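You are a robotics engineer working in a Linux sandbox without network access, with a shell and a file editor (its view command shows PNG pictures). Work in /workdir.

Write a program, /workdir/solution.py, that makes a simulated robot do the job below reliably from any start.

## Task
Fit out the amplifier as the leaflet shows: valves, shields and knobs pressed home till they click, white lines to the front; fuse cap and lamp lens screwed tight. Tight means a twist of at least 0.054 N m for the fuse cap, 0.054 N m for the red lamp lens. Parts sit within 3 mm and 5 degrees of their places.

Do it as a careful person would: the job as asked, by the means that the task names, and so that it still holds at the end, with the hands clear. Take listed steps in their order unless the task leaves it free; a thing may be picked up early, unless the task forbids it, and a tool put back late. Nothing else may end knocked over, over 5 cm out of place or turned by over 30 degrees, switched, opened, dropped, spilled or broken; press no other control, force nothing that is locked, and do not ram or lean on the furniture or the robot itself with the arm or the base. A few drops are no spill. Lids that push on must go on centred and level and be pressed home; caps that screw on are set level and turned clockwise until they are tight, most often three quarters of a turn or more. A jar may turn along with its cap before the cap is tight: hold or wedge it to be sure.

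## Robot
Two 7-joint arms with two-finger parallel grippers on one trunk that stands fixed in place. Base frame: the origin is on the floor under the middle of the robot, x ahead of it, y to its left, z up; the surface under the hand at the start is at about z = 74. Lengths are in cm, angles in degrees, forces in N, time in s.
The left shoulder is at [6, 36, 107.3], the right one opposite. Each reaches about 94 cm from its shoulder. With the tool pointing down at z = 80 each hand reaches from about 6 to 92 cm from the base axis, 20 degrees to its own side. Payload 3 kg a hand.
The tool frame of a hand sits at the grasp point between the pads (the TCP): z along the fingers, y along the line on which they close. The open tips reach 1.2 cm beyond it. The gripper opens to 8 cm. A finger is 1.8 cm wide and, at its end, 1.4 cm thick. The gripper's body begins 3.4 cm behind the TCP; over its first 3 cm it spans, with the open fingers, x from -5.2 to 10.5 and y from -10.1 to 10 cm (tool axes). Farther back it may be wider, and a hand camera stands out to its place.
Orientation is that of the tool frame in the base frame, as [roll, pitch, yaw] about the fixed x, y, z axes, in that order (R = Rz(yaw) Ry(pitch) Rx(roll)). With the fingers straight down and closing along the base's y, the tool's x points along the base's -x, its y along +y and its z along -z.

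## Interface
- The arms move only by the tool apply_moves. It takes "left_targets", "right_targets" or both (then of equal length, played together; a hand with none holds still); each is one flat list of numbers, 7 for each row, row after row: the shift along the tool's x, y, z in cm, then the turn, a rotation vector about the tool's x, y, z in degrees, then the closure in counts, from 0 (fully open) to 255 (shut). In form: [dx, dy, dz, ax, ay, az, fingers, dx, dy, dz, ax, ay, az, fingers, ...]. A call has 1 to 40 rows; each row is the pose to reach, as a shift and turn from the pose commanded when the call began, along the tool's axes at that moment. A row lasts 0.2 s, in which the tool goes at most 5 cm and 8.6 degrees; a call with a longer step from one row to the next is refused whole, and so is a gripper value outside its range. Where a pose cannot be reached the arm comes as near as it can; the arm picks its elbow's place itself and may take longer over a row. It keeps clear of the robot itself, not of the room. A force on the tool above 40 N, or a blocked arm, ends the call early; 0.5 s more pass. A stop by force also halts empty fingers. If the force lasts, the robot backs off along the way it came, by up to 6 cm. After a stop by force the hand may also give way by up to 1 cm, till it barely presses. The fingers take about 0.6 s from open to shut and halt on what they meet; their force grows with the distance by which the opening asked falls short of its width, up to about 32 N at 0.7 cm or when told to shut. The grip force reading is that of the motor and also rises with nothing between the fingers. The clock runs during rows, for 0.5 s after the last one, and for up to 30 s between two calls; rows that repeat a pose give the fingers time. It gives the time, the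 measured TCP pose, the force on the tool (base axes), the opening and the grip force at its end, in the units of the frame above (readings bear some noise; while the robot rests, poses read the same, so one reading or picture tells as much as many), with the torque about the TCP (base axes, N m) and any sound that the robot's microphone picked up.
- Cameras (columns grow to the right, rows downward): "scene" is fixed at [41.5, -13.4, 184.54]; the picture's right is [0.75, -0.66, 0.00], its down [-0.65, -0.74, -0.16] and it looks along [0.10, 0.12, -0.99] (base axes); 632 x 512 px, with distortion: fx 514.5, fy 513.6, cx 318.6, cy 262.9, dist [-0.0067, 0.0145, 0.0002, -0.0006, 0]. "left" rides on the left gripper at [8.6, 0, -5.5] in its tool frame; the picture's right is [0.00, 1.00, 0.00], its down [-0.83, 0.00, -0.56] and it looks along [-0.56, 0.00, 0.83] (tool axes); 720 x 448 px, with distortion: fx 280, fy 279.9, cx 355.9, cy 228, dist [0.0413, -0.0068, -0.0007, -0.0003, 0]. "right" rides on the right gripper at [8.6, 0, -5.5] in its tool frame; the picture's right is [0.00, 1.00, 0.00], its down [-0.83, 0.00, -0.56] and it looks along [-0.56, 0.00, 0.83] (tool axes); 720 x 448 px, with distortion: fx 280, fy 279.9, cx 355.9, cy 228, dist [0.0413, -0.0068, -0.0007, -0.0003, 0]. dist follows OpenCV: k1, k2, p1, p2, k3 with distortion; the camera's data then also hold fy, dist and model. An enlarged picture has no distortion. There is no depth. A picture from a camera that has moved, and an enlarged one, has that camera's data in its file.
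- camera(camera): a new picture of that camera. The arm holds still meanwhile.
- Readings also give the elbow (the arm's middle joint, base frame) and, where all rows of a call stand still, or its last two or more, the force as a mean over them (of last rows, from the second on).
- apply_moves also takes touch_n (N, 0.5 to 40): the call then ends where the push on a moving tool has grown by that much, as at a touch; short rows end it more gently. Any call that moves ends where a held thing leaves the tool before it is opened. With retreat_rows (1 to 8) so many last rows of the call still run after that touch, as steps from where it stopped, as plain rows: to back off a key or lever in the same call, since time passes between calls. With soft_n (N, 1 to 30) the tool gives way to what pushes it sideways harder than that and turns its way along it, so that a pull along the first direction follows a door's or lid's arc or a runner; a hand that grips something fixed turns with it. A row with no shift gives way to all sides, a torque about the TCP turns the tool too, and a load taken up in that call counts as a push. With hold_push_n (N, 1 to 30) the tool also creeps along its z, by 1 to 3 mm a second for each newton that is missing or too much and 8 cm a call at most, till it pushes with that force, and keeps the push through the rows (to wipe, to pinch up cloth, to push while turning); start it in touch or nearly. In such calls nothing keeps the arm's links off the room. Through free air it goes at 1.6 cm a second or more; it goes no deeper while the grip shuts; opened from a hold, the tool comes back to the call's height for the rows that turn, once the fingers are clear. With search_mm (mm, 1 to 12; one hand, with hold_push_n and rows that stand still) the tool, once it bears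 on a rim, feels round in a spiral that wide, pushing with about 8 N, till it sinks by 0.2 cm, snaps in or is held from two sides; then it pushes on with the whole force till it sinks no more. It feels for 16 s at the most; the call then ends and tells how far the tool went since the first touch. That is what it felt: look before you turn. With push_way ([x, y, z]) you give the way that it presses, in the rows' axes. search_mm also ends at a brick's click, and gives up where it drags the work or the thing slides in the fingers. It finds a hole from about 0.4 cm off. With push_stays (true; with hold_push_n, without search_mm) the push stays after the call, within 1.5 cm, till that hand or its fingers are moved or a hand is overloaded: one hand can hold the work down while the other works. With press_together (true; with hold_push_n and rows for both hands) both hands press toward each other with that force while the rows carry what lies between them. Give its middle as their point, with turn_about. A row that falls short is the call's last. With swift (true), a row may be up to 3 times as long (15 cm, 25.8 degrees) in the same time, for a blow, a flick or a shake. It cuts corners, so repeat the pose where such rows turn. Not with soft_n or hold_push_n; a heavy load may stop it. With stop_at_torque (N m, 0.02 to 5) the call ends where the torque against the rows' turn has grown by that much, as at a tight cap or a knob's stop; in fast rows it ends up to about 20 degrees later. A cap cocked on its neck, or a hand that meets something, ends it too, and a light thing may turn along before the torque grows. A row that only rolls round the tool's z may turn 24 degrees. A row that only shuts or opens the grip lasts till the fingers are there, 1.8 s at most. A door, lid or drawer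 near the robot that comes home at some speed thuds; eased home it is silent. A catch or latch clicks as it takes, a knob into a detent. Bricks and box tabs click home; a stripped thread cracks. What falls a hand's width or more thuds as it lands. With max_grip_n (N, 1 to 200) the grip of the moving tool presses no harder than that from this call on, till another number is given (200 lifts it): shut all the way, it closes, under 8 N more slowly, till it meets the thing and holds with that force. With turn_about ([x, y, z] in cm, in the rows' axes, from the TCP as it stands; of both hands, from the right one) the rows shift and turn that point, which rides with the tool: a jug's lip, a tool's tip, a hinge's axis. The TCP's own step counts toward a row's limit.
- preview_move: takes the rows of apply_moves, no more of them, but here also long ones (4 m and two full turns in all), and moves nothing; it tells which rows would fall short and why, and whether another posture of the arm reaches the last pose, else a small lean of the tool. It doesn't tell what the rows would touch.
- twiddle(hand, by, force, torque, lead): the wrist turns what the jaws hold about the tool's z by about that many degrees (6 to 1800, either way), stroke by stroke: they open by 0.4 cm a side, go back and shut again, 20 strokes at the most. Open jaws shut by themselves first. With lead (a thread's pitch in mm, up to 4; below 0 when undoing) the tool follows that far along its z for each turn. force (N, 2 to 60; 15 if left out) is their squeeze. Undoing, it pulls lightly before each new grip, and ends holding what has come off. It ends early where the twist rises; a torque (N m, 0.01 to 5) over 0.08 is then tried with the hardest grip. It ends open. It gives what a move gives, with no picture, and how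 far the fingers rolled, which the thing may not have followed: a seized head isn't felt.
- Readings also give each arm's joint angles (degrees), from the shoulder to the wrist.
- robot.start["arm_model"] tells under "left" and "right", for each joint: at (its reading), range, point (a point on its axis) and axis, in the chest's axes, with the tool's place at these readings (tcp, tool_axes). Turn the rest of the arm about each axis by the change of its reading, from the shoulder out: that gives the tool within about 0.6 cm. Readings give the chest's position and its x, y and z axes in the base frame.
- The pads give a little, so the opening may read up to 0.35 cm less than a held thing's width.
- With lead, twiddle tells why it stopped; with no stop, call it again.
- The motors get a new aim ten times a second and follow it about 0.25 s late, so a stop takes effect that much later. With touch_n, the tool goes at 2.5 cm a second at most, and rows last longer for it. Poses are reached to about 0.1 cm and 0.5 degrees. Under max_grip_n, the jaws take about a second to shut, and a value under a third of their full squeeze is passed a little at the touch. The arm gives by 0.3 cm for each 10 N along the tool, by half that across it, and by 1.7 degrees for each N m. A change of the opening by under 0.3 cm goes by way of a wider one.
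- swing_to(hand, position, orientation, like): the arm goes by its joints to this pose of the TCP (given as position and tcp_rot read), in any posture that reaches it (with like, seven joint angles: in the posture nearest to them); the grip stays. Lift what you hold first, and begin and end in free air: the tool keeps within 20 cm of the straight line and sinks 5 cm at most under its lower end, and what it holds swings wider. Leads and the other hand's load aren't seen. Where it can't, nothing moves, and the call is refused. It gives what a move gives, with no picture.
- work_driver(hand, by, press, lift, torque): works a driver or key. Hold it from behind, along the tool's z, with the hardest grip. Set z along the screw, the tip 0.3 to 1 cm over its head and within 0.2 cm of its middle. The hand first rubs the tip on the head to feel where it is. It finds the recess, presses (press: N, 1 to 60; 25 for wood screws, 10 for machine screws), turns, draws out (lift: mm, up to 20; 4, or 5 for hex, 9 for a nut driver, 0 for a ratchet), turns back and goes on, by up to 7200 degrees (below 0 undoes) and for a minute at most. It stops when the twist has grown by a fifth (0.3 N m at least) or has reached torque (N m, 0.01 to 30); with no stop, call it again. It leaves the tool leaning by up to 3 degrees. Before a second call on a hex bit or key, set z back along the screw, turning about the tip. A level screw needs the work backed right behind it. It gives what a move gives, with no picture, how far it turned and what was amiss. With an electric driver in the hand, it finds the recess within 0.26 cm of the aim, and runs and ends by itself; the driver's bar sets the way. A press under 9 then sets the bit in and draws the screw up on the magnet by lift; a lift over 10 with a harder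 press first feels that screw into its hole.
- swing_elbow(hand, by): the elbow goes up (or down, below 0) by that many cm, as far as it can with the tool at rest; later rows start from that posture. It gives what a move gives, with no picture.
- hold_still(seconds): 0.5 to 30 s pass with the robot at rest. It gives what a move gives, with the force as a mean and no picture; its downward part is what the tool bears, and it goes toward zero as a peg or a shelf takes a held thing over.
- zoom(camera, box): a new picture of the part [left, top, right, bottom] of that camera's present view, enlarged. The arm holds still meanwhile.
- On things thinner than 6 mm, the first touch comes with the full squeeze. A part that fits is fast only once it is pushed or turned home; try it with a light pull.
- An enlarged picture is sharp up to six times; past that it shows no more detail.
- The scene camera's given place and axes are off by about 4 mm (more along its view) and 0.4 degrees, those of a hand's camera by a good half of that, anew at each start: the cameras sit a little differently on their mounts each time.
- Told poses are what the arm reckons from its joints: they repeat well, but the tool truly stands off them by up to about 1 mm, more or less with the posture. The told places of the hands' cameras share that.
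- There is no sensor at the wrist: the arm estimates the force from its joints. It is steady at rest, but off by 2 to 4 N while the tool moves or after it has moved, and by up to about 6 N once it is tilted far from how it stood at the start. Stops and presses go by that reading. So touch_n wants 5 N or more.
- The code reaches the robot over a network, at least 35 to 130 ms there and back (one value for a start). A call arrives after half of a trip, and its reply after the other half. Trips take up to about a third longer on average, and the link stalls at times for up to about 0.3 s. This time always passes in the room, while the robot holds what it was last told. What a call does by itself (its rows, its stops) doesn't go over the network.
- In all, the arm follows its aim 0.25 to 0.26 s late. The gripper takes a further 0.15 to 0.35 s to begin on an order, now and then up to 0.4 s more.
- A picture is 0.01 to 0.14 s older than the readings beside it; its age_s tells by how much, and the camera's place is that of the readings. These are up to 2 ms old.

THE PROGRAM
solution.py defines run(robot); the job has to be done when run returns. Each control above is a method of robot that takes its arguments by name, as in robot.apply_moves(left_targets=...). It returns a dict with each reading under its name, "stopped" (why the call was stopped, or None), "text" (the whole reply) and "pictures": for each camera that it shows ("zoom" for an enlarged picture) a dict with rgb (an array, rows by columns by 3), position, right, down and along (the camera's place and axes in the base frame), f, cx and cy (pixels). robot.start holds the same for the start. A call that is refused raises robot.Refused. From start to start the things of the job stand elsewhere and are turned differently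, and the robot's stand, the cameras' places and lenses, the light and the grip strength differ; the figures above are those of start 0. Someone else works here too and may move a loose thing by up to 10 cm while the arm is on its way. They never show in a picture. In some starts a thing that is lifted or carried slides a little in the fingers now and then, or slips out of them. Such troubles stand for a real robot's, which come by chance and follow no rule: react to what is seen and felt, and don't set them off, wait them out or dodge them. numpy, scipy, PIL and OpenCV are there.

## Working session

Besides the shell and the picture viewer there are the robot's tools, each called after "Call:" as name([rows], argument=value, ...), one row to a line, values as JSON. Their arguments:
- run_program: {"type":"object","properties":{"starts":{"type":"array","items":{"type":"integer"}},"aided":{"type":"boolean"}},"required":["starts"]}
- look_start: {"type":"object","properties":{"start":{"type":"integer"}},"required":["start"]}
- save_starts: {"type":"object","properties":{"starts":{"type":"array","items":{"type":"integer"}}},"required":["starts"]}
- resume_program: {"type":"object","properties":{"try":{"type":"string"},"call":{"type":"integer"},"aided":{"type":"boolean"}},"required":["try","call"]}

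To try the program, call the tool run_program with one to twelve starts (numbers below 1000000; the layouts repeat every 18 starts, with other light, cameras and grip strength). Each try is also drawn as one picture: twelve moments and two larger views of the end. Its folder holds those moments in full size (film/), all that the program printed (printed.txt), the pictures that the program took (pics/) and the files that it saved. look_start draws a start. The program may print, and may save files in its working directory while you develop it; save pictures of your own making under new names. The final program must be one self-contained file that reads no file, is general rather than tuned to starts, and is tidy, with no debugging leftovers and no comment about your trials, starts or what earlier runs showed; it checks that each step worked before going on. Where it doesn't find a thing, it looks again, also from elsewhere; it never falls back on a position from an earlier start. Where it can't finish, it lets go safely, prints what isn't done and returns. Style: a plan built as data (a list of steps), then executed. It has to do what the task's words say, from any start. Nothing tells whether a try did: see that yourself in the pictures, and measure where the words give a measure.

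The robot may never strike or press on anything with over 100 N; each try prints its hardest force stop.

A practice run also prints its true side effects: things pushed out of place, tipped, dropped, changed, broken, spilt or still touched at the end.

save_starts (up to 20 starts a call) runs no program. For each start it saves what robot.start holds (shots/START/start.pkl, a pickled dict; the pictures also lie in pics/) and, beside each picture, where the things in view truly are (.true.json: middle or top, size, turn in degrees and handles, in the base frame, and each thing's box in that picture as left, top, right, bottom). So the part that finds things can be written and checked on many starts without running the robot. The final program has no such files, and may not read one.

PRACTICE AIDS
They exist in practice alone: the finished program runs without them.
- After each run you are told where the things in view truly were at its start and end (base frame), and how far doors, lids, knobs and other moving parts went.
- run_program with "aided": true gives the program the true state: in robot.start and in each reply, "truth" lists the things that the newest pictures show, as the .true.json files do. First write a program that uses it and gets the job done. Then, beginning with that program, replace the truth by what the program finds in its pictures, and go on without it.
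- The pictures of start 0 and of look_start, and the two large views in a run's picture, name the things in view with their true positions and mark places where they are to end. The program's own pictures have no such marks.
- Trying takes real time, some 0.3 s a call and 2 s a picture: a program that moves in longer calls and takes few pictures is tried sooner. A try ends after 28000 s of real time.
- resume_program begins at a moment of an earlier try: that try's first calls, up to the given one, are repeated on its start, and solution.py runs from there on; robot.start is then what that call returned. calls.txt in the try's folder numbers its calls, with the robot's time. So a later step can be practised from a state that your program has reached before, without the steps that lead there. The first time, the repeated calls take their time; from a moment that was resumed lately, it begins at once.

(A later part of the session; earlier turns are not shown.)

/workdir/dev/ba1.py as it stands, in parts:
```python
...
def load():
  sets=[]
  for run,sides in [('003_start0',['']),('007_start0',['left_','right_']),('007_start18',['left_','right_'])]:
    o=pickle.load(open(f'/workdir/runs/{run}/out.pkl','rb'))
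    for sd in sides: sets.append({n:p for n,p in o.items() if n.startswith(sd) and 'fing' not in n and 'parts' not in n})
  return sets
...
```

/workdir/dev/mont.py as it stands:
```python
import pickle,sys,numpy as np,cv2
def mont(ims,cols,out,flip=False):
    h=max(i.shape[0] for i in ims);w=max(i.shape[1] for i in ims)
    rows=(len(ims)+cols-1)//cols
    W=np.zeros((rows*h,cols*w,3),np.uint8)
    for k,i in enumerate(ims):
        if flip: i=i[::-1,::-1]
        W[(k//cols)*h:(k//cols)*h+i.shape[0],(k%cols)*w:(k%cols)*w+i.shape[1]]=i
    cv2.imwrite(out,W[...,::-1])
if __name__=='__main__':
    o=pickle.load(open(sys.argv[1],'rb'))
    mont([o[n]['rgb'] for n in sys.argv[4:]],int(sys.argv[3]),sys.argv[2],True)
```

```bash
cd /workdir && cat src/25_amp.py src/30_arm.py
```

```text
# ---------------------------------------------------------------- seeing the amplifier

MARK_PITCH = 0.025


@dataclass
class Mark:
    """A flat pattern at a known place on the amplifier."""
    place: tuple
    pattern: np.ndarray
    mask: np.ndarray = None


def pin_holes(points, y, octal, soft):
    ring, hole = (0.875, 0.135) if octal else (0.595, 0.077)
    angles = np.arange(8) * 45.0 + 22.5 if octal else np.arange(-4, 5) * 36.0
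    return sum(disc(points, way * ring + [0, y, 0], hole, soft) for way in heading(angles))


def socket_marks():
    marks = []
    for octal, sockets, face, inner, outer in ((False, PREAMP_SOCKETS, PREAMP_FACE, 0.4, 0.78),
                                               (True, OCTAL_SOCKETS, OCTAL_FACE, 0.62, 1.2)):
        points = grid(outer, outer, MARK_PITCH)
        radius = np.linalg.norm(points, axis=-1)
        pattern = 1 - pin_holes(points, 0.0, octal, 0.06)
        marks += [Mark((VALVE_ROW, y, face), pattern, (radius > inner) & (radius < outer))
                  for y in sockets]
    return marks


def label_marks(views, amp):
    """Learn the look of the deck's lettering, which stays in sight when the sockets are full."""
    marks = []
    for x, y in LABELS:
        points = amp.at(x, y, DECK).to_base(grid(0.5, 1.9, MARK_PITCH))
        patches = [view.sample(view.gray, points) for view in views if view.shows(points).all()]
        if len(patches) >= 2:
            patches = [(p - p.mean()) / (p.std() + 1e-6) for p in patches]
            marks.append(Mark((x, y, DECK), np.median(patches, 0)))
    return marks


def sight_marks(view, amp, marks, slack=0.6):
    """Pairs of a mark's place on the amplifier and the pixel at which the view shows it."""
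    sightings = []
    for mark in marks:
        frame = amp.at(*mark.place)
        half = (np.array(mark.pattern.shape) - 1) / 2 * MARK_PITCH
        if not view.shows(frame.to_base(grid(*half, 0.25))).all():
            continue
        patch = view.sample(view.gray, frame.to_base(grid(*(half + slack), MARK_PITCH)))
        score, offset = peak(correlate(patch, mark.pattern, mark.mask))
        if score > 0.72:
            pixel = view.project(frame.to_base([*(offset * MARK_PITCH), 0]))
            sightings.append((mark.place, pixel))
    return sightings


def sighting_errors(view, amp, sightings):
    places = amp.to_base([place for place, _ in sightings])
    misses = view.project(places) - [pixel for _, pixel in sightings]
    return (misses * ((places - view.eye) @ view.axes[:, 2:]) / view.focal).ravel()


def spot_amplifier(view, around):
    """Search a wide view for the amplifier; gives its frame, or None."""
    pitch = 0.2
    strip, tops = grid(5.6, 18.0, pitch) + [-3.6, 0, 0], grid(2.0, 7.8, pitch)
    panel = (strip[..., 0] < PANEL_EDGE) & (np.abs(strip[..., 1]) < 16.7)
    deck = 1.0 - panel + sum(disc(strip, (FRONT_ROW, y), 0.6, pitch) for y in SHAFTS)
    sockets = sum(disc(tops, (0, y), 1.5, pitch) - 2 * disc(tops, (0, y), 0.45, pitch)
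                  - pin_holes(tops, y, True, pitch) for y in (-5.7, 0.0, 5.7))
    image = np.log(view.gray + 0.1)
    best, found = 1.15, None
    for yaw in np.arange(-30.0, 31.0, 2.5):
        frame = Frame(np.array([around[0], around[1], TABLE]), yaw)
        scores = 0
        for pattern, place in ((deck, (-3.6, 0, DECK)),
                               (sockets, (VALVE_ROW, OCTAL_SOCKETS[1], OCTAL_FACE))):
            half = (np.array(pattern.shape) - 1) / 2 * pitch + [18, 24]
            patch = view.sample(image, frame.at(*place).to_base(grid(*half, pitch)))
            scores = scores + correlate(patch, pattern)
        score, offset = peak(scores)
        if score > best:
            best, found = score, frame.at(*(offset * pitch), 0)
    return found


def refit_amplifier(view, amp, marks, slack=0.6):
    """The amplifier's frame as one view shows it, or None if it is not about where expected."""
    sightings = sight_marks(view, amp, marks, slack)
    if len(sightings) < 3:
        return None

    def frame(p):
        return Frame(amp.origin + p[:3], amp.yaw + p[3])

    def errors(p):
        return np.append(sighting_errors(view, frame(p), sightings), p * [0.01, 0.01, 0.05, 0.02])

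    fit = least_squares(errors, np.zeros(4), loss="soft_l1", f_scale=0.015)
    return frame(fit.x) if np.median(np.abs(fit.fun[:-4])) < 0.04 else None


def calibrate(views, amp, marks):
    """Solve for the amplifier's frame and for how the camera sits on its mount."""
    mount = np.zeros(6)
    for slack in (1.0, 0.4):
        seen = [(view, sight_marks(view, amp, marks, slack)) for view in views]
        seen = [(view, sightings) for view, sightings in seen if len(sightings) >= 2]
        if len(seen) < 4:
            raise Trouble("the amplifier's sockets are not seen clearly")

        def errors(p):
            for view in views:
                view.remount(p[:6])
            frame = Frame(p[6:9], p[9])
            return np.concatenate([sighting_errors(view, frame, s) for view, s in seen]
                                  + [p[:6] * 0.02, [(p[8] - TABLE) * 0.05]])

        fit = least_squares(errors, np.r_[mount, amp.origin, amp.yaw], loss="soft_l1", f_scale=0.03)
        mount, amp = fit.x[:6], Frame(fit.x[6:9], fit.x[9])
        misfit = np.median(np.abs(errors(fit.x)))
    if misfit > 0.04:
        raise Trouble("the views of the amplifier do not agree")
    return amp, mount


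# ---------------------------------------------------------------- the arms

CAMERA = np.array([8.6, 0.0, -5.5])
FULL_GAP = 8.0
ARM_SPAN = 71.9
WRIST_BACK, WRIST_ASIDE = 20.7, 8.8


class Arm:
    """One arm with its gripper and its camera."""

    def __init__(self, robot, side, readings):
        self.robot, self.side, self.readings = robot, side, readings
        self.sign = 1.0 if side == "left" else -1.0
        self.shoulder = np.array([6.0, 36.0 * self.sign, 107.3])
        self.mount = np.zeros(6)
        self.amp = None
        self.opening = FULL_GAP
        self.aim = Pose(np.zeros(3))
        self.aim = self.pose
        self.aim_axes = self.axes

    def read(self, name):
        return np.array(self.readings[f"{self.side}_{name}"], float)

    @property
    def axes(self):
        return Rotation.from_euler("xyz", self.read("tcp_rot"), degrees=True).as_matrix()

    @property
    def pose(self):
        axes = self.axes
        yaw = self.aim.yaw + wrap(bearing(axes[:, 1]) - 90 - self.aim.yaw)
        return Pose(self.read("position"), yaw, math.degrees(math.atan2(-axes[2, 0], -axes[2, 2])))

    @property
    def gap(self):
        return float(self.read("finger_gap"))

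    @property
    def force(self):
        return self.read("ft_force")

    def slack(self, pose):
        """How much farther the arm could stretch at a pose; negative if it can't get there."""
        axes = pose.axes
        back = self.shoulder - (pose.point - WRIST_BACK * axes[:, 2])
        aside = unit(back - (back @ axes[:, 2]) * axes[:, 2])
        rough = pose.yaw - bearing(-back)
        wound = rough + wrap(bearing(aside @ axes) - rough)
        if not -192 < self.sign * wound < 102:
            return -10.0
        span = float(np.linalg.norm(back - WRIST_ASIDE * aside))
        return min(ARM_SPAN - span, span - 26.0)

    def send(self, poses, **options):
        """Play poses, one a row, and note where the hand is told to be afterwards."""
        closure = 255.0 * (1 - self.opening / FULL_GAP)
        rows = []
        for pose in poses:
            turn = Rotation.from_matrix(self.aim_axes.T @ pose.axes).as_rotvec(degrees=True)
            rows += [*((pose.point - self.aim.point) @ self.aim_axes), *turn, closure]
        reply = self.robot.apply_moves(**{f"{self.side}_targets": [float(v) for v in rows]},
                                       **options)
        self.readings.update(reply)
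        self.aim, self.aim_axes = poses[-1], poses[-1].axes
        return reply

    def resync(self):
        self.aim, self.aim_axes = self.pose, self.axes

    def glide(self, *goals, pace=3.0, **options):
        poses = []
        start = self.aim
        for goal in goals:
            turn = math.hypot(goal.yaw - start.yaw, goal.lean - start.lean)
            length = np.linalg.norm(goal.point - start.point)
            count = max(2, math.ceil(1.5 * max(length / pace, turn / 7.5)))
            shares = np.arange(1, count + 1) / count
            poses += [start.toward(goal, s * s * (3 - 2 * s)) for s in shares]
            start = goal
        for first in range(0, len(poses), 40):
            reply = self.send(poses[first:first + 40], **options)
            if reply["stopped"] or "out of reach" in reply["text"]:
                self.resync()
                break
        return reply

    def set_fingers(self, opening, squeeze=200):
        self.opening = float(np.clip(opening, 0.0, FULL_GAP))
        return self.send([self.aim], max_grip_n=squeeze)

    def rest(self, seconds=0.5):
        reply = self.robot.hold_still(seconds=seconds)
        self.readings.update(reply)
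        return reply

    def look(self, at=None, radius=3.0):
        """A picture from the hand, enlarged to a ball about a point if one is given."""
        if at is None:
            self.whole = View(self.robot.camera(camera=self.side)["pictures"][self.side], self.mount)
            self.whole_pose = self.aim
            return self.whole
        point = self.whole_pose.to_base(self.aim.from_base(at))
        size = self.whole.size
        depth = max((point - self.whole.eye) @ self.whole.axes[:, 2], 1.0)
        half = size / size[1] * np.clip(radius * self.whole.focal[0] / depth, size[1] / 12, size[1] / 2.4)
        middle = np.clip(self.whole.project(point), half, size - half)
        box = [int(v) for v in (*(middle - half), *(middle + half))]
        return View(self.robot.zoom(camera=self.side, box=box)["pictures"]["zoom"], self.mount)
```

```bash
cd /workdir && cat dev/x0.py dev/x1.py dev/pm.py
```

```text
import pickle
np.set_printoptions(precision=2,suppress=True,linewidth=200)
def extra(r): return [l for l in r['text'].split('\n') if not l.startswith(('left_','right_','chest','clock','left joints','right joints'))]
def park(a):
    a.glide(Pose(np.array([*a.aim.point[:2],102.0]),a.aim.yaw,a.aim.lean),Pose(np.array([45,40*a.sign,105.0])))
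def calib(a):
    a.glide(Pose(np.array([62,5*a.sign,104.0]),0,-20)); a.rest()
    v=a.look(); amp=spot_amplifier(v,(66,0)); vs=[]
    for yaw,lean,d in [(0,-25,22),(60,-10,20),(0,10,17),(-60,-10,20),(0,0,17)]:
        p=Pose(np.zeros(3),yaw,lean); way=p.axes@about_y(-25)@UP
        pt=amp.to_base([-2,0,6])-d*way-p.axes@CAMERA; pt[2]=max(pt[2],91)
        r=a.glide(Pose(pt,yaw,lean)); a.rest(); vs.append(a.look())
    a.amp,a.mount=calibrate(vs,amp,socket_marks()); print(a.side,a.amp,a.mount)
    park(a); return vs
def truth(robot,name,near=None):
    T=[t for t in robot.camera(camera='scene')['truth'] if t['name']==name]
    if near is not None: T.sort(key=lambda t:np.hypot(*(np.array(t['centre'])-near)[:2]))
    return T
def show(robot,name,near):
    T=truth(robot,name,near); print('  TRUE',[(t['centre'],t['yaw'],t['tilt'],t['foot_top_z']) for t in T[:1]],'want',np.array(near))
def go(a,p,z=98):
    r=a.glide(Pose(np.array([*a.aim.point[:2],z]),a.aim.yaw,a.aim.lean),Pose(np.array([*p.point[:2],z]),p.yaw,p.lean),p)
    if extra(r): print('  go',r['stopped'],extra(r))
def settle(a,p):
    for i in range(3):
        a.rest(); e=p.point-a.pose.point
        print('  settle',e,end='')
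        if np.abs(e).max()<0.03: break
        a.send([a.aim.shifted(e)])
    print()
def pick(a,xy,h,yaw,lean,w,squeeze=200):
    p=Pose(np.array([*xy,TABLE+h]),yaw,lean)
    a.opening=w+1.2
    go(a,p.raised(5)); a.glide(p,pace=1.0); a.rest()
    r=a.set_fingers(0,squeeze); print(' grip',a.gap,a.read('grip_force'),a.force,extra(r))
    a.look(p.point,3.5)
    r=a.glide(p.raised(3),pace=0.6); print(' lift',a.gap,a.force,extra(r))
def trace(a,seat,limit=25,step=0.1,n=30):
    a.rest(); f0=a.force
    for i in range(n):
        r=a.send([a.aim.raised(-step)]*3)
        f=a.force-f0
        if np.abs(f).max()>2.5 or [e for e in extra(r) if 'mean' not in e]: print('   aim %.2f z %.2f'%(a.aim.point[2]-seat,a.pose.point[2]-seat),f,[e for e in extra(r) if 'mean' not in e])
        if r['stopped']: a.resync();break
        if f[2]>limit or a.aim.point[2]<seat-1.2: break
def put(robot,a,name,xy,z,yaw,lean,w,above,off=(0,0),limit=25):
    p=Pose(a.amp.to_base([xy[0]+off[0],xy[1]+off[1],z]),yaw,lean)
    go(a,p.raised(above)); settle(a,p.raised(above)); v=a.look(); a.look(p.point,4)
    f=refit_amplifier(v,a.amp,MARKS); print('  refit',f and (f.to_base([*xy,7])-a.amp.to_base([*xy,7]),f.yaw))
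    trace(a,p.point[2],limit)
    a.send([a.aim.raised(a.pose.point[2]-a.aim.point[2])]*2)
    r=a.set_fingers(w+1.0); print('  open',extra(r)); a.glide(a.aim.raised(6),pace=1.5); a.look(p.point,4)
    show(robot,name,p.point)
def run(robot):
    global MARKS
    rd=dict(robot.start);L=Arm(robot,'left',rd);R=Arm(robot,'right',rd)
    park(L);park(R); calib(R); vs=calib(L); MARKS=socket_marks()+label_marks(vs,L.amp)
    N='small preamp valve'
    for t,y,off in zip(truth(robot,N),PREAMP_SOCKETS,[(0,0),(.1,0),(0,.2)]):
        print(N,off); pick(L,t['centre'][:2],4.1,t['yaw']+90-90,-20,2.1)
        put(robot,L,N,(VALVE_ROW,y),6.42+2.3,-90,-20,2.1,1.6,off)
    park(L);N='valve shield'
    for t,y,off in zip(truth(robot,N),PREAMP_SOCKETS,[(0,0),(.1,0),(0,.2)]):
        print(N,off); pick(R,t['centre'][:2],4.9,20,0,2.9)
        put(robot,R,N,(VALVE_ROW,y),5.7+4.9,50,0,2.9,2.0,off)
    park(R)
    for (N,t,h),y,off in zip([('black power valve',t,8.3) for t in truth(robot,'black power valve')]+[('red rectifier valve',truth(robot,'red rectifier valve')[0],6.7)],OCTAL_SOCKETS,[(0,0),(.1,0),(0,.2)]):
        print(N,off); d=0 if h>7 else -45
        pick(L,t['centre'][:2],h,t['yaw']+90-45,0,3.1)
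        put(robot,L,N,(VALVE_ROW,y),7.1+h-1.8,-45,0,3.1,1.7,off)
    print('fuse'); pick(L,(64.6,27.6),3.5,19,20,0.6)
    put(robot,L,'fuse',(FRONT_ROW,FUSE_HOLDER),7.8+1.6,0,20,0.6,2.0,(0,0),6)
    park(L)
import sys,glob,cv2,numpy as np
sys.path.insert(0,'/workdir/dev')
from mont import mont
run,cols,scale=sys.argv[1],int(sys.argv[2]),float(sys.argv[3])
ims=[]
for n in sys.argv[4:]:
    for f in sorted(glob.glob(f'/workdir/runs/{run}/pics/{n}*.png')):
        i=cv2.imread(f)[...,::-1]
        if 'scene' not in f: i=i[::-1,::-1]
        i=np.clip(i*(140/max(np.percentile(i,75),20)),0,255).astype(np.uint8)
        i=cv2.resize(i,None,fx=scale,fy=scale,interpolation=cv2.INTER_AREA); cv2.putText(i,f.split('/')[-1][:-4],(3,14),0,.5,(0,255,0),1); ims.append(i)
mont(ims,cols,'/workdir/v/a.png')
```

```bash
cd /workdir && cat runs/009_start2/printed.txt | head -100; cat v/truth.txt | head -60
```

```text
right Frame(origin=array([66.07,  3.91, 74.07]), yaw=np.float64(-0.3440568246916979)) [-0.07 -0.06 -0.19 -0.22 -0.25  0.41]
left Frame(origin=array([66.08,  3.91, 74.  ]), yaw=np.float64(0.20701309394746428)) [ 0.17  0.18 -0.24 -0.09  0.13  0.  ]
small preamp valve (0, 0)
 grip 2.07 27.2 [-0.2  1.3  0. ] []
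 lift 2.07 [-0.3 -1.3 -0.2] []
  settle [ 0.   -0.01  0.03]
  refit None
   aim 0.40 z 0.55 [-1.2  1.9  2.8] []
   aim 0.30 z 0.50 [-1.1  2.4  4.3] []
   aim 0.20 z 0.50 [-1.4  2.7  5.2] []
   aim 0.10 z 0.41 [-2.2  2.7  6.7] []
   aim 0.00 z 0.37 [-2.3  2.8  7.9] []
   aim -0.10 z 0.31 [-3.1  2.3  8.9] []
   aim -0.20 z 0.29 [-3.6  2.7  9.6] []
   aim -0.30 z 0.10 [-2.4  2.5  7.4] []
   aim -0.40 z 0.01 [-2.4  2.1  6.9] ['heard: snap']
   aim -0.50 z -0.03 [-2.7  2.4  8. ] []
   aim -0.60 z -0.03 [-3.2  2.6  9.2] []
   aim -0.70 z -0.03 [-4.1  3.1 11.3] []
   aim -0.80 z -0.03 [-5.   3.7 13.3] []
   aim -0.90 z -0.03 [-6.   4.3 15.6] []
   aim -1.00 z -0.04 [-6.9  4.6 17.7] []
   aim -1.10 z -0.04 [-7.6  5.3 20.1] []
   aim -1.20 z -0.04 [-8.5  5.7 22.2] []
   aim -1.30 z -0.05 [-9.   6.  24.5] []
  open []
  TRUE [([65.4, 18.0, 82.4], -90.0, 0, [79.7, 85.0])] want [65.43 17.91 82.72]
small preamp valve (0.1, 0)
 grip 2.07 26.6 [-0.4  0.8  1.2] []
 lift 2.07 [0.3 1.  0.3] []
  settle [ 0.01 -0.09 -0.16]  settle [-0.03  0.   -0.01]
  refit (array([ 0.03, -0.06, -0.03]), np.float64(0.13473515268189012))
   aim 0.44 z 0.80 [-0.7  0.5  4.7] []
   aim 0.34 z 0.80 [-0.7  0.4  4.6] []
   aim 0.24 z 0.80 [-0.4 -0.2  6.1] []
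   aim 0.14 z 0.80 [-1.3  0.   8.3] []
   aim 0.04 z 0.80 [-2.   0.6 10.4] []
   aim -0.06 z 0.80 [-3.   1.  12.2] []
   aim -0.16 z 0.79 [-3.7  0.8 14.1] []
   aim -0.26 z 0.79 [-3.8  1.2 15.8] []
   aim -0.36 z 0.79 [-2.1  1.3 16.5] []
   aim -0.46 z 0.79 [-4.1  0.9 19.1] []
   aim -0.56 z 0.79 [-3.3  2.4 21.2] []
   aim -0.66 z 0.79 [-4.7  2.3 23.2] []
   aim -0.76 z 0.79 [-2.   2.2 24.1] []
   aim -0.86 z 0.79 [-2.8  2.4 26.3] []
  open []
  TRUE [([65.5, 12.5, 83.0], -106.0, 2, [80.3, 85.7])] want [65.55 12.51 82.72]
small preamp valve (0, 0.2)
 grip 2.07 27.0 [-1.3 -0.1  0.4] []
 lift 2.07 [ 0.5 -0.7  0.8] []
  settle [ 0.01 -0.15 -0.27]  settle [ 0.03 -0.01 -0.01]  settle [ 0.03 -0.01 -0.01]
  refit (array([-0.05, -0.03, -0.08]), np.float64(0.17307242330473188))
   aim 0.60 z 0.93 [-3.   2.3  1.4] []
   aim 0.50 z 0.91 [-4.2  2.1  3.1] []
   aim 0.40 z 0.81 [-4.1  2.7  3.7] []
   aim 0.30 z 0.75 [-5.1  2.7  4.4] []
   aim 0.20 z 0.74 [-5.1  2.9  5.2] []
   aim 0.10 z 0.66 [-5.7  3.   7. ] []
   aim -0.00 z 0.65 [-5.7  3.5  7.7] []
   aim -0.10 z 0.55 [-6.6  3.5  7.6] []
   aim -0.20 z 0.51 [-7.3  4.   9.2] []
   aim -0.30 z 0.44 [-6.3  2.4  9.1] []
   aim -0.40 z 0.25 [-8.3  3.5  8.1] ['heard: snap']
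   aim -0.50 z 0.20 [-6.1  2.4  8.5] []
   aim -0.60 z 0.19 [-6.2  2.1  8.6] []
   aim -0.70 z 0.14 [-6.8  2.6 10.6] []
   aim -0.80 z 0.14 [-8.1  3.4 13.6] []
   aim -0.90 z 0.14 [-8.2  3.5 13.6] []
   aim -1.00 z 0.14 [-9.   3.8 15.8] []
   aim -1.10 z 0.14 [-10.    4.2  17.9] []
   aim -1.20 z 0.14 [-10.8   4.6  20.4] []
  open []
  TRUE [([65.4, 7.2, 82.4], -91.0, 0, [79.7, 85.0])] want [65.47  7.31 82.72]
valve shield (0, 0)
 grip 0.0 16.0 [-1.3  0.2  2.5] ['stops so far: 1, the hardest at 40 N']
 lift 0.0 [ 0.1  1.7 -1.9] ['stops so far: 1, the hardest at 40 N']
  go None ['right hand out of reach, approached as far as the arm can: row 27 (row 27: the arm is stretched; short by 0.8 cm and 1.0 degrees)', 'stops so far: 1, the hardest at 40 N']
  settle [ -0.19   1.01 -11.3 ]Traceback (most recent call last):
  File "<frozen runpy>", line 203, in _run_module_as_main
  File "<frozen runpy>", line 88, in _run_code
  File "solution.py", line 493, in run
    put(robot,R,N,(VALVE_ROW,y),5.7+4.9,50,0,2.9,2.0,off)
    ~~~^^^^^^^^^^^^^^^^^^^^^^^^^^^^^^^^^^^^^^^^^^^^^^^^^^
  File "solution.py", line 476, in put
    go(a,p.raised(above)); settle(a,p.raised(above)); v=a.look(); a.look(p.point,4)
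                           ~~~~~~^^^^^^^^^^^^^^^^^^^
  File "solution.py", line 457, in settle
    a.send([a.aim.shifted(e)])
    ~~~~~~^^^^^^^^^^^^^^^^^^^^
  File "solution.py", line 380, in send
    reply = self.robot.apply_moves(**{f"{self.side}_targets": [float(v) for v in rows]},
                                   **options)
           ~~~~~~~~~~~~^^
START 0 [64.42, 22.52, 110.23] [46.96, -24.6, 101.91] [ 41.5  -13.4  184.54] [0.01, -0.0, 107.29]
    black power valve [63.0, 32.4, 79.5] [3.3, 3.3, 10.2] -63.0 0 [74.4, 84.6] 
    black power valve [69.3, 35.6, 79.5] [3.3, 3.3, 10.2] -63.0 0 [74.4, 84.6] 
    cream knob [45.7, -24.3, 74.8] [2.0, 2.0, 1.6] 25.0 0 [74.0, 75.6] 
    cream knob [51.9, -25.1, 74.8] [2.0, 2.0, 1.6] -71.0 0 [74.0, 75.6] 
    cream knob [60.0, -26.4, 74.8] [2.0, 2.0, 1.6] -57.0 0 [74.0, 75.6] 
    cream knob [61.3, -21.5, 74.8] [2.0, 2.0, 1.6] -93.0 0 [74.0, 75.6] 
    cream knob [65.3, -21.7, 74.8] [2.0, 2.0, 1.6] -58.0 0 [74.0, 75.6] 
    fuse [56.8, 22.5, 75.9] [0.6, 0.6, 3.2] -63.0 0 [74.3, 77.5] 
    fuse cap [92.6, -26.7, 75.0] [1.8, 1.8, 2.0] -88.0 0 [74.0, 76.0] 
    red rectifier valve [56.8, 29.2, 78.7] [3.3, 3.3, 8.6] -63.0 0 [74.4, 83.0] 
    small preamp valve [60.6, 24.4, 77.7] [2.1, 2.1, 5.3] -63.0 0 [75.1, 80.4] 
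    small preamp valve [66.8, 27.6, 77.7] [2.1, 2.1, 5.3] -63.0 0 [75.1, 80.4] 
    small preamp valve [73.0, 30.8, 77.7] [2.1, 2.1, 5.3] -63.0 0 [75.1, 80.4] 
    valve shield [72.0, -21.9, 76.9] [2.9, 2.9, 5.8] -81.0 0 [74.0, 79.8] 
    valve shield [74.5, -28.1, 76.9] [2.9, 2.9, 5.8] -112.0 0 [74.0, 79.8] 
    valve shield [82.2, -23.1, 76.9] [2.9, 2.9, 5.8] -94.0 0 [74.0, 79.8] 
START 1 [59.27, 17.47, 105.16] [61.81, -22.84, 110.71] [ 20.36 -60.08 145.09] [0.01, 0.0, 107.29]
    black power valve [74.3, 31.1, 79.5] [3.3, 3.3, 10.2] -119.0 0 [74.4, 84.6] 
    black power valve [80.4, 27.7, 79.5] [3.3, 3.3, 10.2] -119.0 0 [74.4, 84.6] 
    cream knob [50.8, -29.0, 74.8] [2.0, 2.0, 1.6] -115.0 0 [74.0, 75.6] 
    cream knob [58.8, -25.5, 74.8] [2.0, 2.0, 1.6] -107.0 0 [74.0, 75.6] 
    cream knob [59.9, -29.3, 74.8] [2.0, 2.0, 1.6] -90.0 0 [74.0, 75.6] 
    cream knob [60.3, -21.1, 74.8] [2.0, 2.0, 1.6] -85.0 0 [74.0, 75.6] 
    cream knob [69.8, -39.7, 74.8] [2.0, 2.0, 1.6] 96.0 0 [74.0, 75.6] 
    fuse [62.6, 30.7, 75.9] [0.6, 0.6, 3.2] -119.0 0 [74.3, 77.5] 
    fuse cap [65.2, -31.6, 75.0] [1.8, 1.8, 2.0] 70.0 0 [74.0, 76.0] 
    red rectifier valve [68.1, 34.5, 78.7] [3.3, 3.3, 8.6] -119.0 0 [74.4, 83.0] 
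    small preamp valve [66.3, 28.7, 77.7] [2.1, 2.1, 5.3] -119.0 0 [75.1, 80.4] 
    small preamp valve [72.4, 25.3, 77.7] [2.1, 2.1, 5.3] -119.0 0 [75.1, 80.4] 
    small preamp valve [78.5, 21.9, 77.7] [2.1, 2.1, 5.3] -119.0 0 [75.1, 80.4] 
    valve shield [71.0, -23.6, 76.9] [2.9, 2.9, 5.8] 17.0 0 [74.0, 79.8] 
    valve shield [79.1, -25.8, 76.9] [2.9, 2.9, 5.8] -109.0 0 [74.0, 79.8] 
    valve shield [87.2, -32.2, 76.9] [2.9, 2.9, 5.8] -90.0 0 [74.0, 79.8] 
START 2 [57.04, 31.01, 103.8] [62.48, -21.79, 110.99] [ 16.52 -56.63 146.71] [0.01, -0.01, 107.31]
    black power valve [72.2, 36.5, 79.5] [3.3, 3.3, 10.2] -71.0 0 [74.4, 84.6] 
    black power valve [78.8, 38.7, 79.5] [3.3, 3.3, 10.2] -71.0 0 [74.4, 84.6] 
    cream knob [54.2, -17.9, 74.8] [2.0, 2.0, 1.6] -114.0 0 [74.0, 75.6] 
    cream knob [55.1, -21.9, 74.8] [2.0, 2.0, 1.6] -88.0 0 [74.0, 75.6] 
    cream knob [58.6, -17.7, 74.8] [2.0, 2.0, 1.6] 82.0 0 [74.0, 75.6] 
    cream knob [61.9, -24.9, 74.8] [2.0, 2.0, 1.6] -100.0 0 [74.0, 75.6] 
    cream knob [67.9, -21.1, 74.8] [2.0, 2.0, 1.6] -106.0 0 [74.0, 75.6] 
    fuse [64.6, 27.6, 75.9] [0.6, 0.6, 3.2] -71.0 0 [74.3, 77.5] 
    fuse cap [48.5, -11.0, 75.0] [1.8, 1.8, 2.0] -121.0 0 [74.0, 76.0] 
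    red rectifier valve [65.5, 34.2, 78.7] [3.3, 3.3, 8.6] -71.0 0 [74.4, 83.0] 
    small preamp valve [68.6, 28.9, 77.7] [2.1, 2.1, 5.3] -71.0 0 [75.1, 80.4] 
    small preamp valve [75.2, 31.2, 77.7] [2.1, 2.1, 5.3] -71.0 0 [75.1, 80.4] 
    small preamp valve [81.9, 33.4, 77.7] [2.1, 2.1, 5.3] -71.0 0 [75.1, 80.4] 
    valve shield [72.5, -18.7, 76.9] [2.9, 2.9, 5.8] -107.0 0 [74.0, 79.8] 
    valve shield [78.6, -24.0, 76.9] [2.9, 2.9, 5.8] -110.0 0 [74.0, 79.8] 
    valve shield [83.7, -32.4, 76.9] [2.9, 2.9, 5.8] -88.0 0 [74.0, 79.8] 
START 3 [54.1, 29.15, 108.7] [58.02, -18.98, 103.64] [ 46.62   8.2  187.07] [0.0, 0.01, 107.3]
    black power valve [78.5, 38.1, 79.5] [3.3, 3.3, 10.2] -112.0 0 [74.4, 84.6] 
    black power valve [85.0, 35.4, 79.5] [3.3, 3.3, 10.2] -112.0 0 [74.4, 84.6] 
    cream knob [52.9, -21.5, 74.8] [2.0, 2.0, 1.6] -97.0 0 [74.0, 75.6] 
    cream knob [55.1, -16.2, 74.8] [2.0, 2.0, 1.6] -114.0 0 [74.0, 75.6] 
    cream knob [67.6, -29.3, 74.8] [2.0, 2.0, 1.6] -59.0 0 [74.0, 75.6] 
    cream knob [69.0, -18.9, 74.8] [2.0, 2.0, 1.6] -46.0 0 [74.0, 75.6] 
    cream knob [74.3, -24.0, 74.8] [2.0, 2.0, 1.6] -118.0 0 [74.0, 75.6] 
    fuse [67.0, 36.3, 75.9] [0.6, 0.6, 3.2] -112.0 0 [74.3, 77.5] 
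```

View /workdir/start0/pics/000_scene.png

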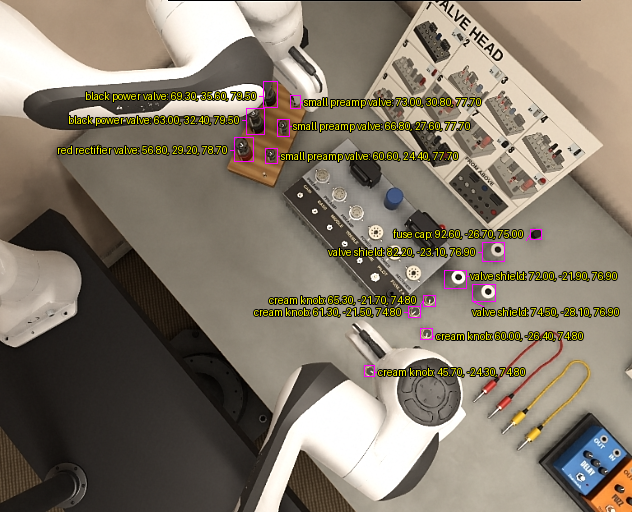

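```bash
cd /workdir && wc -l runs/009_start2/calls.txt && tail -30 runs/009_start2/calls.txt | cut -c1-260; ls runs/009_start2/pics runs/009_start2/film; grep -n "knob" v/truth.txt | awk '{print $10}' | sort -n | tr '\n' ' '
```

```text
183 runs/009_start2/calls.txt
154 224.9 s apply_moves
155 226.1 s apply_moves
156 227.2 s apply_moves
157 228.4 s apply_moves
158 229.6 s apply_moves
159 230.8 s apply_moves
160 231.9 s apply_moves
161 233.1 s apply_moves
162 234.3 s apply_moves
163 235.4 s apply_moves
164 236.6 s apply_moves
165 237.8 s apply_moves
166 239.0 s apply_moves
167 240.1 s apply_moves
168 241.3 s apply_moves
169 242.3 s apply_moves
170 243.9 s apply_moves
171 245.7 s apply_moves
172 245.8 s zoom
173 245.8 s camera
174 251.8 s apply_moves
175 251.9 s camera
176 258.5 s apply_moves
177 260.2 s apply_moves
178 261.3 s hold_still
179 262.6 s apply_moves
180 262.6 s zoom
181 263.8 s apply_moves
182 270.0 s apply_moves
183 271.1 s hold_still
runs/009_start2/film:
00_0s.png
01_19s.png
02_46s.png
03_66s.png
04_79s.png
05_104s.png
06_123s.png
07_150s.png
08_177s.png
09_206s.png
10_246s.png
11_271s.png

runs/009_start2/pics:
000_left.json
000_left.png
000_right.json
000_right.png
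000_scene.json
000_scene.png
007_right.json
007_right.png
010_right.json
010_right.png
014_right.json
014_right.png
018_right.json
018_right.png
021_right.json
021_right.png
025_right.json
025_right.png
031_left.json
031_left.png
034_left.json
034_left.png
038_left.json
038_left.png
042_left.json
042_left.png
045_left.json
045_left.png
049_left.json
049_left.png
052_scene.json
052_scene.png
058_zoom.json
058_zoom.png
064_left.json
064_left.png
065_zoom.json
065_zoom.png
105_zoom.json
105_zoom.png
106_scene.json
106_scene.png
112_zoom.json
112_zoom.png
119_left.json
119_left.png
120_zoom.json
120_zoom.png
151_zoom.json
151_zoom.png
152_scene.json
152_scene.png
158_zoom.json
158_zoom.png
168_left.json
168_left.png
169_zoom.json
169_zoom.png
202_zoom.json
202_zoom.png
203_scene.json
203_scene.png
205_scene.json
205_scene.png
210_zoom.json
210_zoom.png
-166.0 -149.0 -144.0 -127.0 -126.0 -121.0 -121.0 -121.0 -120.0 -120.0 -119.0 -119.0 -118.0 -118.0 -118.0 -116.0 -116.0 -115.0 -115.0 -114.0 -114.0 -113.0 -111.0 -111.0 -111.0 -109.0 -107.0 -107.0 -106.0 -106.0 -105.0 -104.0 -102.0 -100.0 -99.0 -97.0 -97.0 -97.0 -96.0 -96.0 -94.0 -93.0 -93.0 -93.0 -92.0 -90.0 -89.0 -89.0 -88.0 -87.0 -85.0 -85.0 -84.0 -84.0 -83.0 -81.0 -80.0 -77.0 -77.0 -76.0 -74.0 -74.0 -71.0 -71.0 -71.0 -68.0 -67.0 -67.0 -61.0 -61.0 -59.0 -58.0 -57.0 -54.0 -49.0 -46.0 -33.0 -21.0 -3.0 7.0 17.0 18.0 25.0 82.0 88.0 96.0 107.0 108.0 121.0 134.0 
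```

View /workdir/runs/009_start2/film.png

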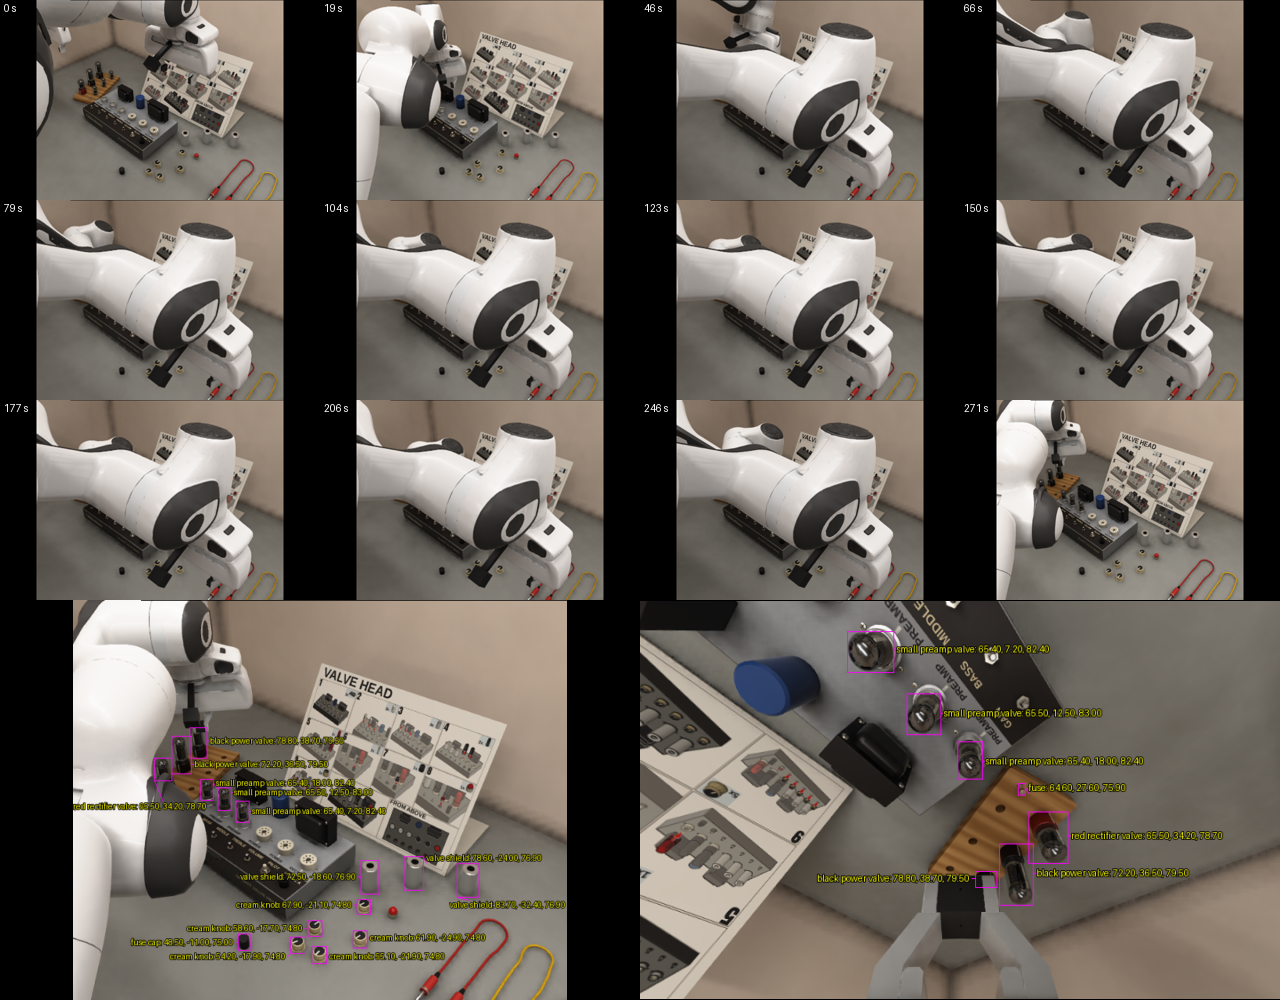

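```bash
cd /workdir && python3 -c "
import pickle,sys,cv2,numpy as np
sys.path.insert(0,'dev')
from mont import mont
d=pickle.load(open('runs/003_start0/out.pkl','rb'))
print(list(d.keys()))
ims=[d[k]['rgb'][::-1,::-1].copy() for k in ['rack0','rack1','parts0','parts1']]
mont(ims,2,'v/a.png')
"; cat dev/mont.py
```

```text
['top', 'top0', 'top1', 'top2', 'front', 'front0', 'front1', 'front2', 'fingers', 'side', 'side0', 'side1', 'side2', 'side20', 'side21', 'side22', 'shut', 'rack', 'rack0', 'rack1', 'rackb', 'rackb0', 'rackb1', 'parts', 'parts0', 'parts1']
import pickle,sys,numpy as np,cv2
def mont(ims,cols,out,flip=False):
    h=max(i.shape[0] for i in ims);w=max(i.shape[1] for i in ims)
    rows=(len(ims)+cols-1)//cols
    W=np.zeros((rows*h,cols*w,3),np.uint8)
    for k,i in enumerate(ims):
        if flip: i=i[::-1,::-1]
        W[(k//cols)*h:(k//cols)*h+i.shape[0],(k%cols)*w:(k%cols)*w+i.shape[1]]=i
    cv2.imwrite(out,W[...,::-1])
if __name__=='__main__':
    o=pickle.load(open(sys.argv[1],'rb'))
    mont([o[n]['rgb'] for n in sys.argv[4:]],int(sys.argv[3]),sys.argv[2],True)
```

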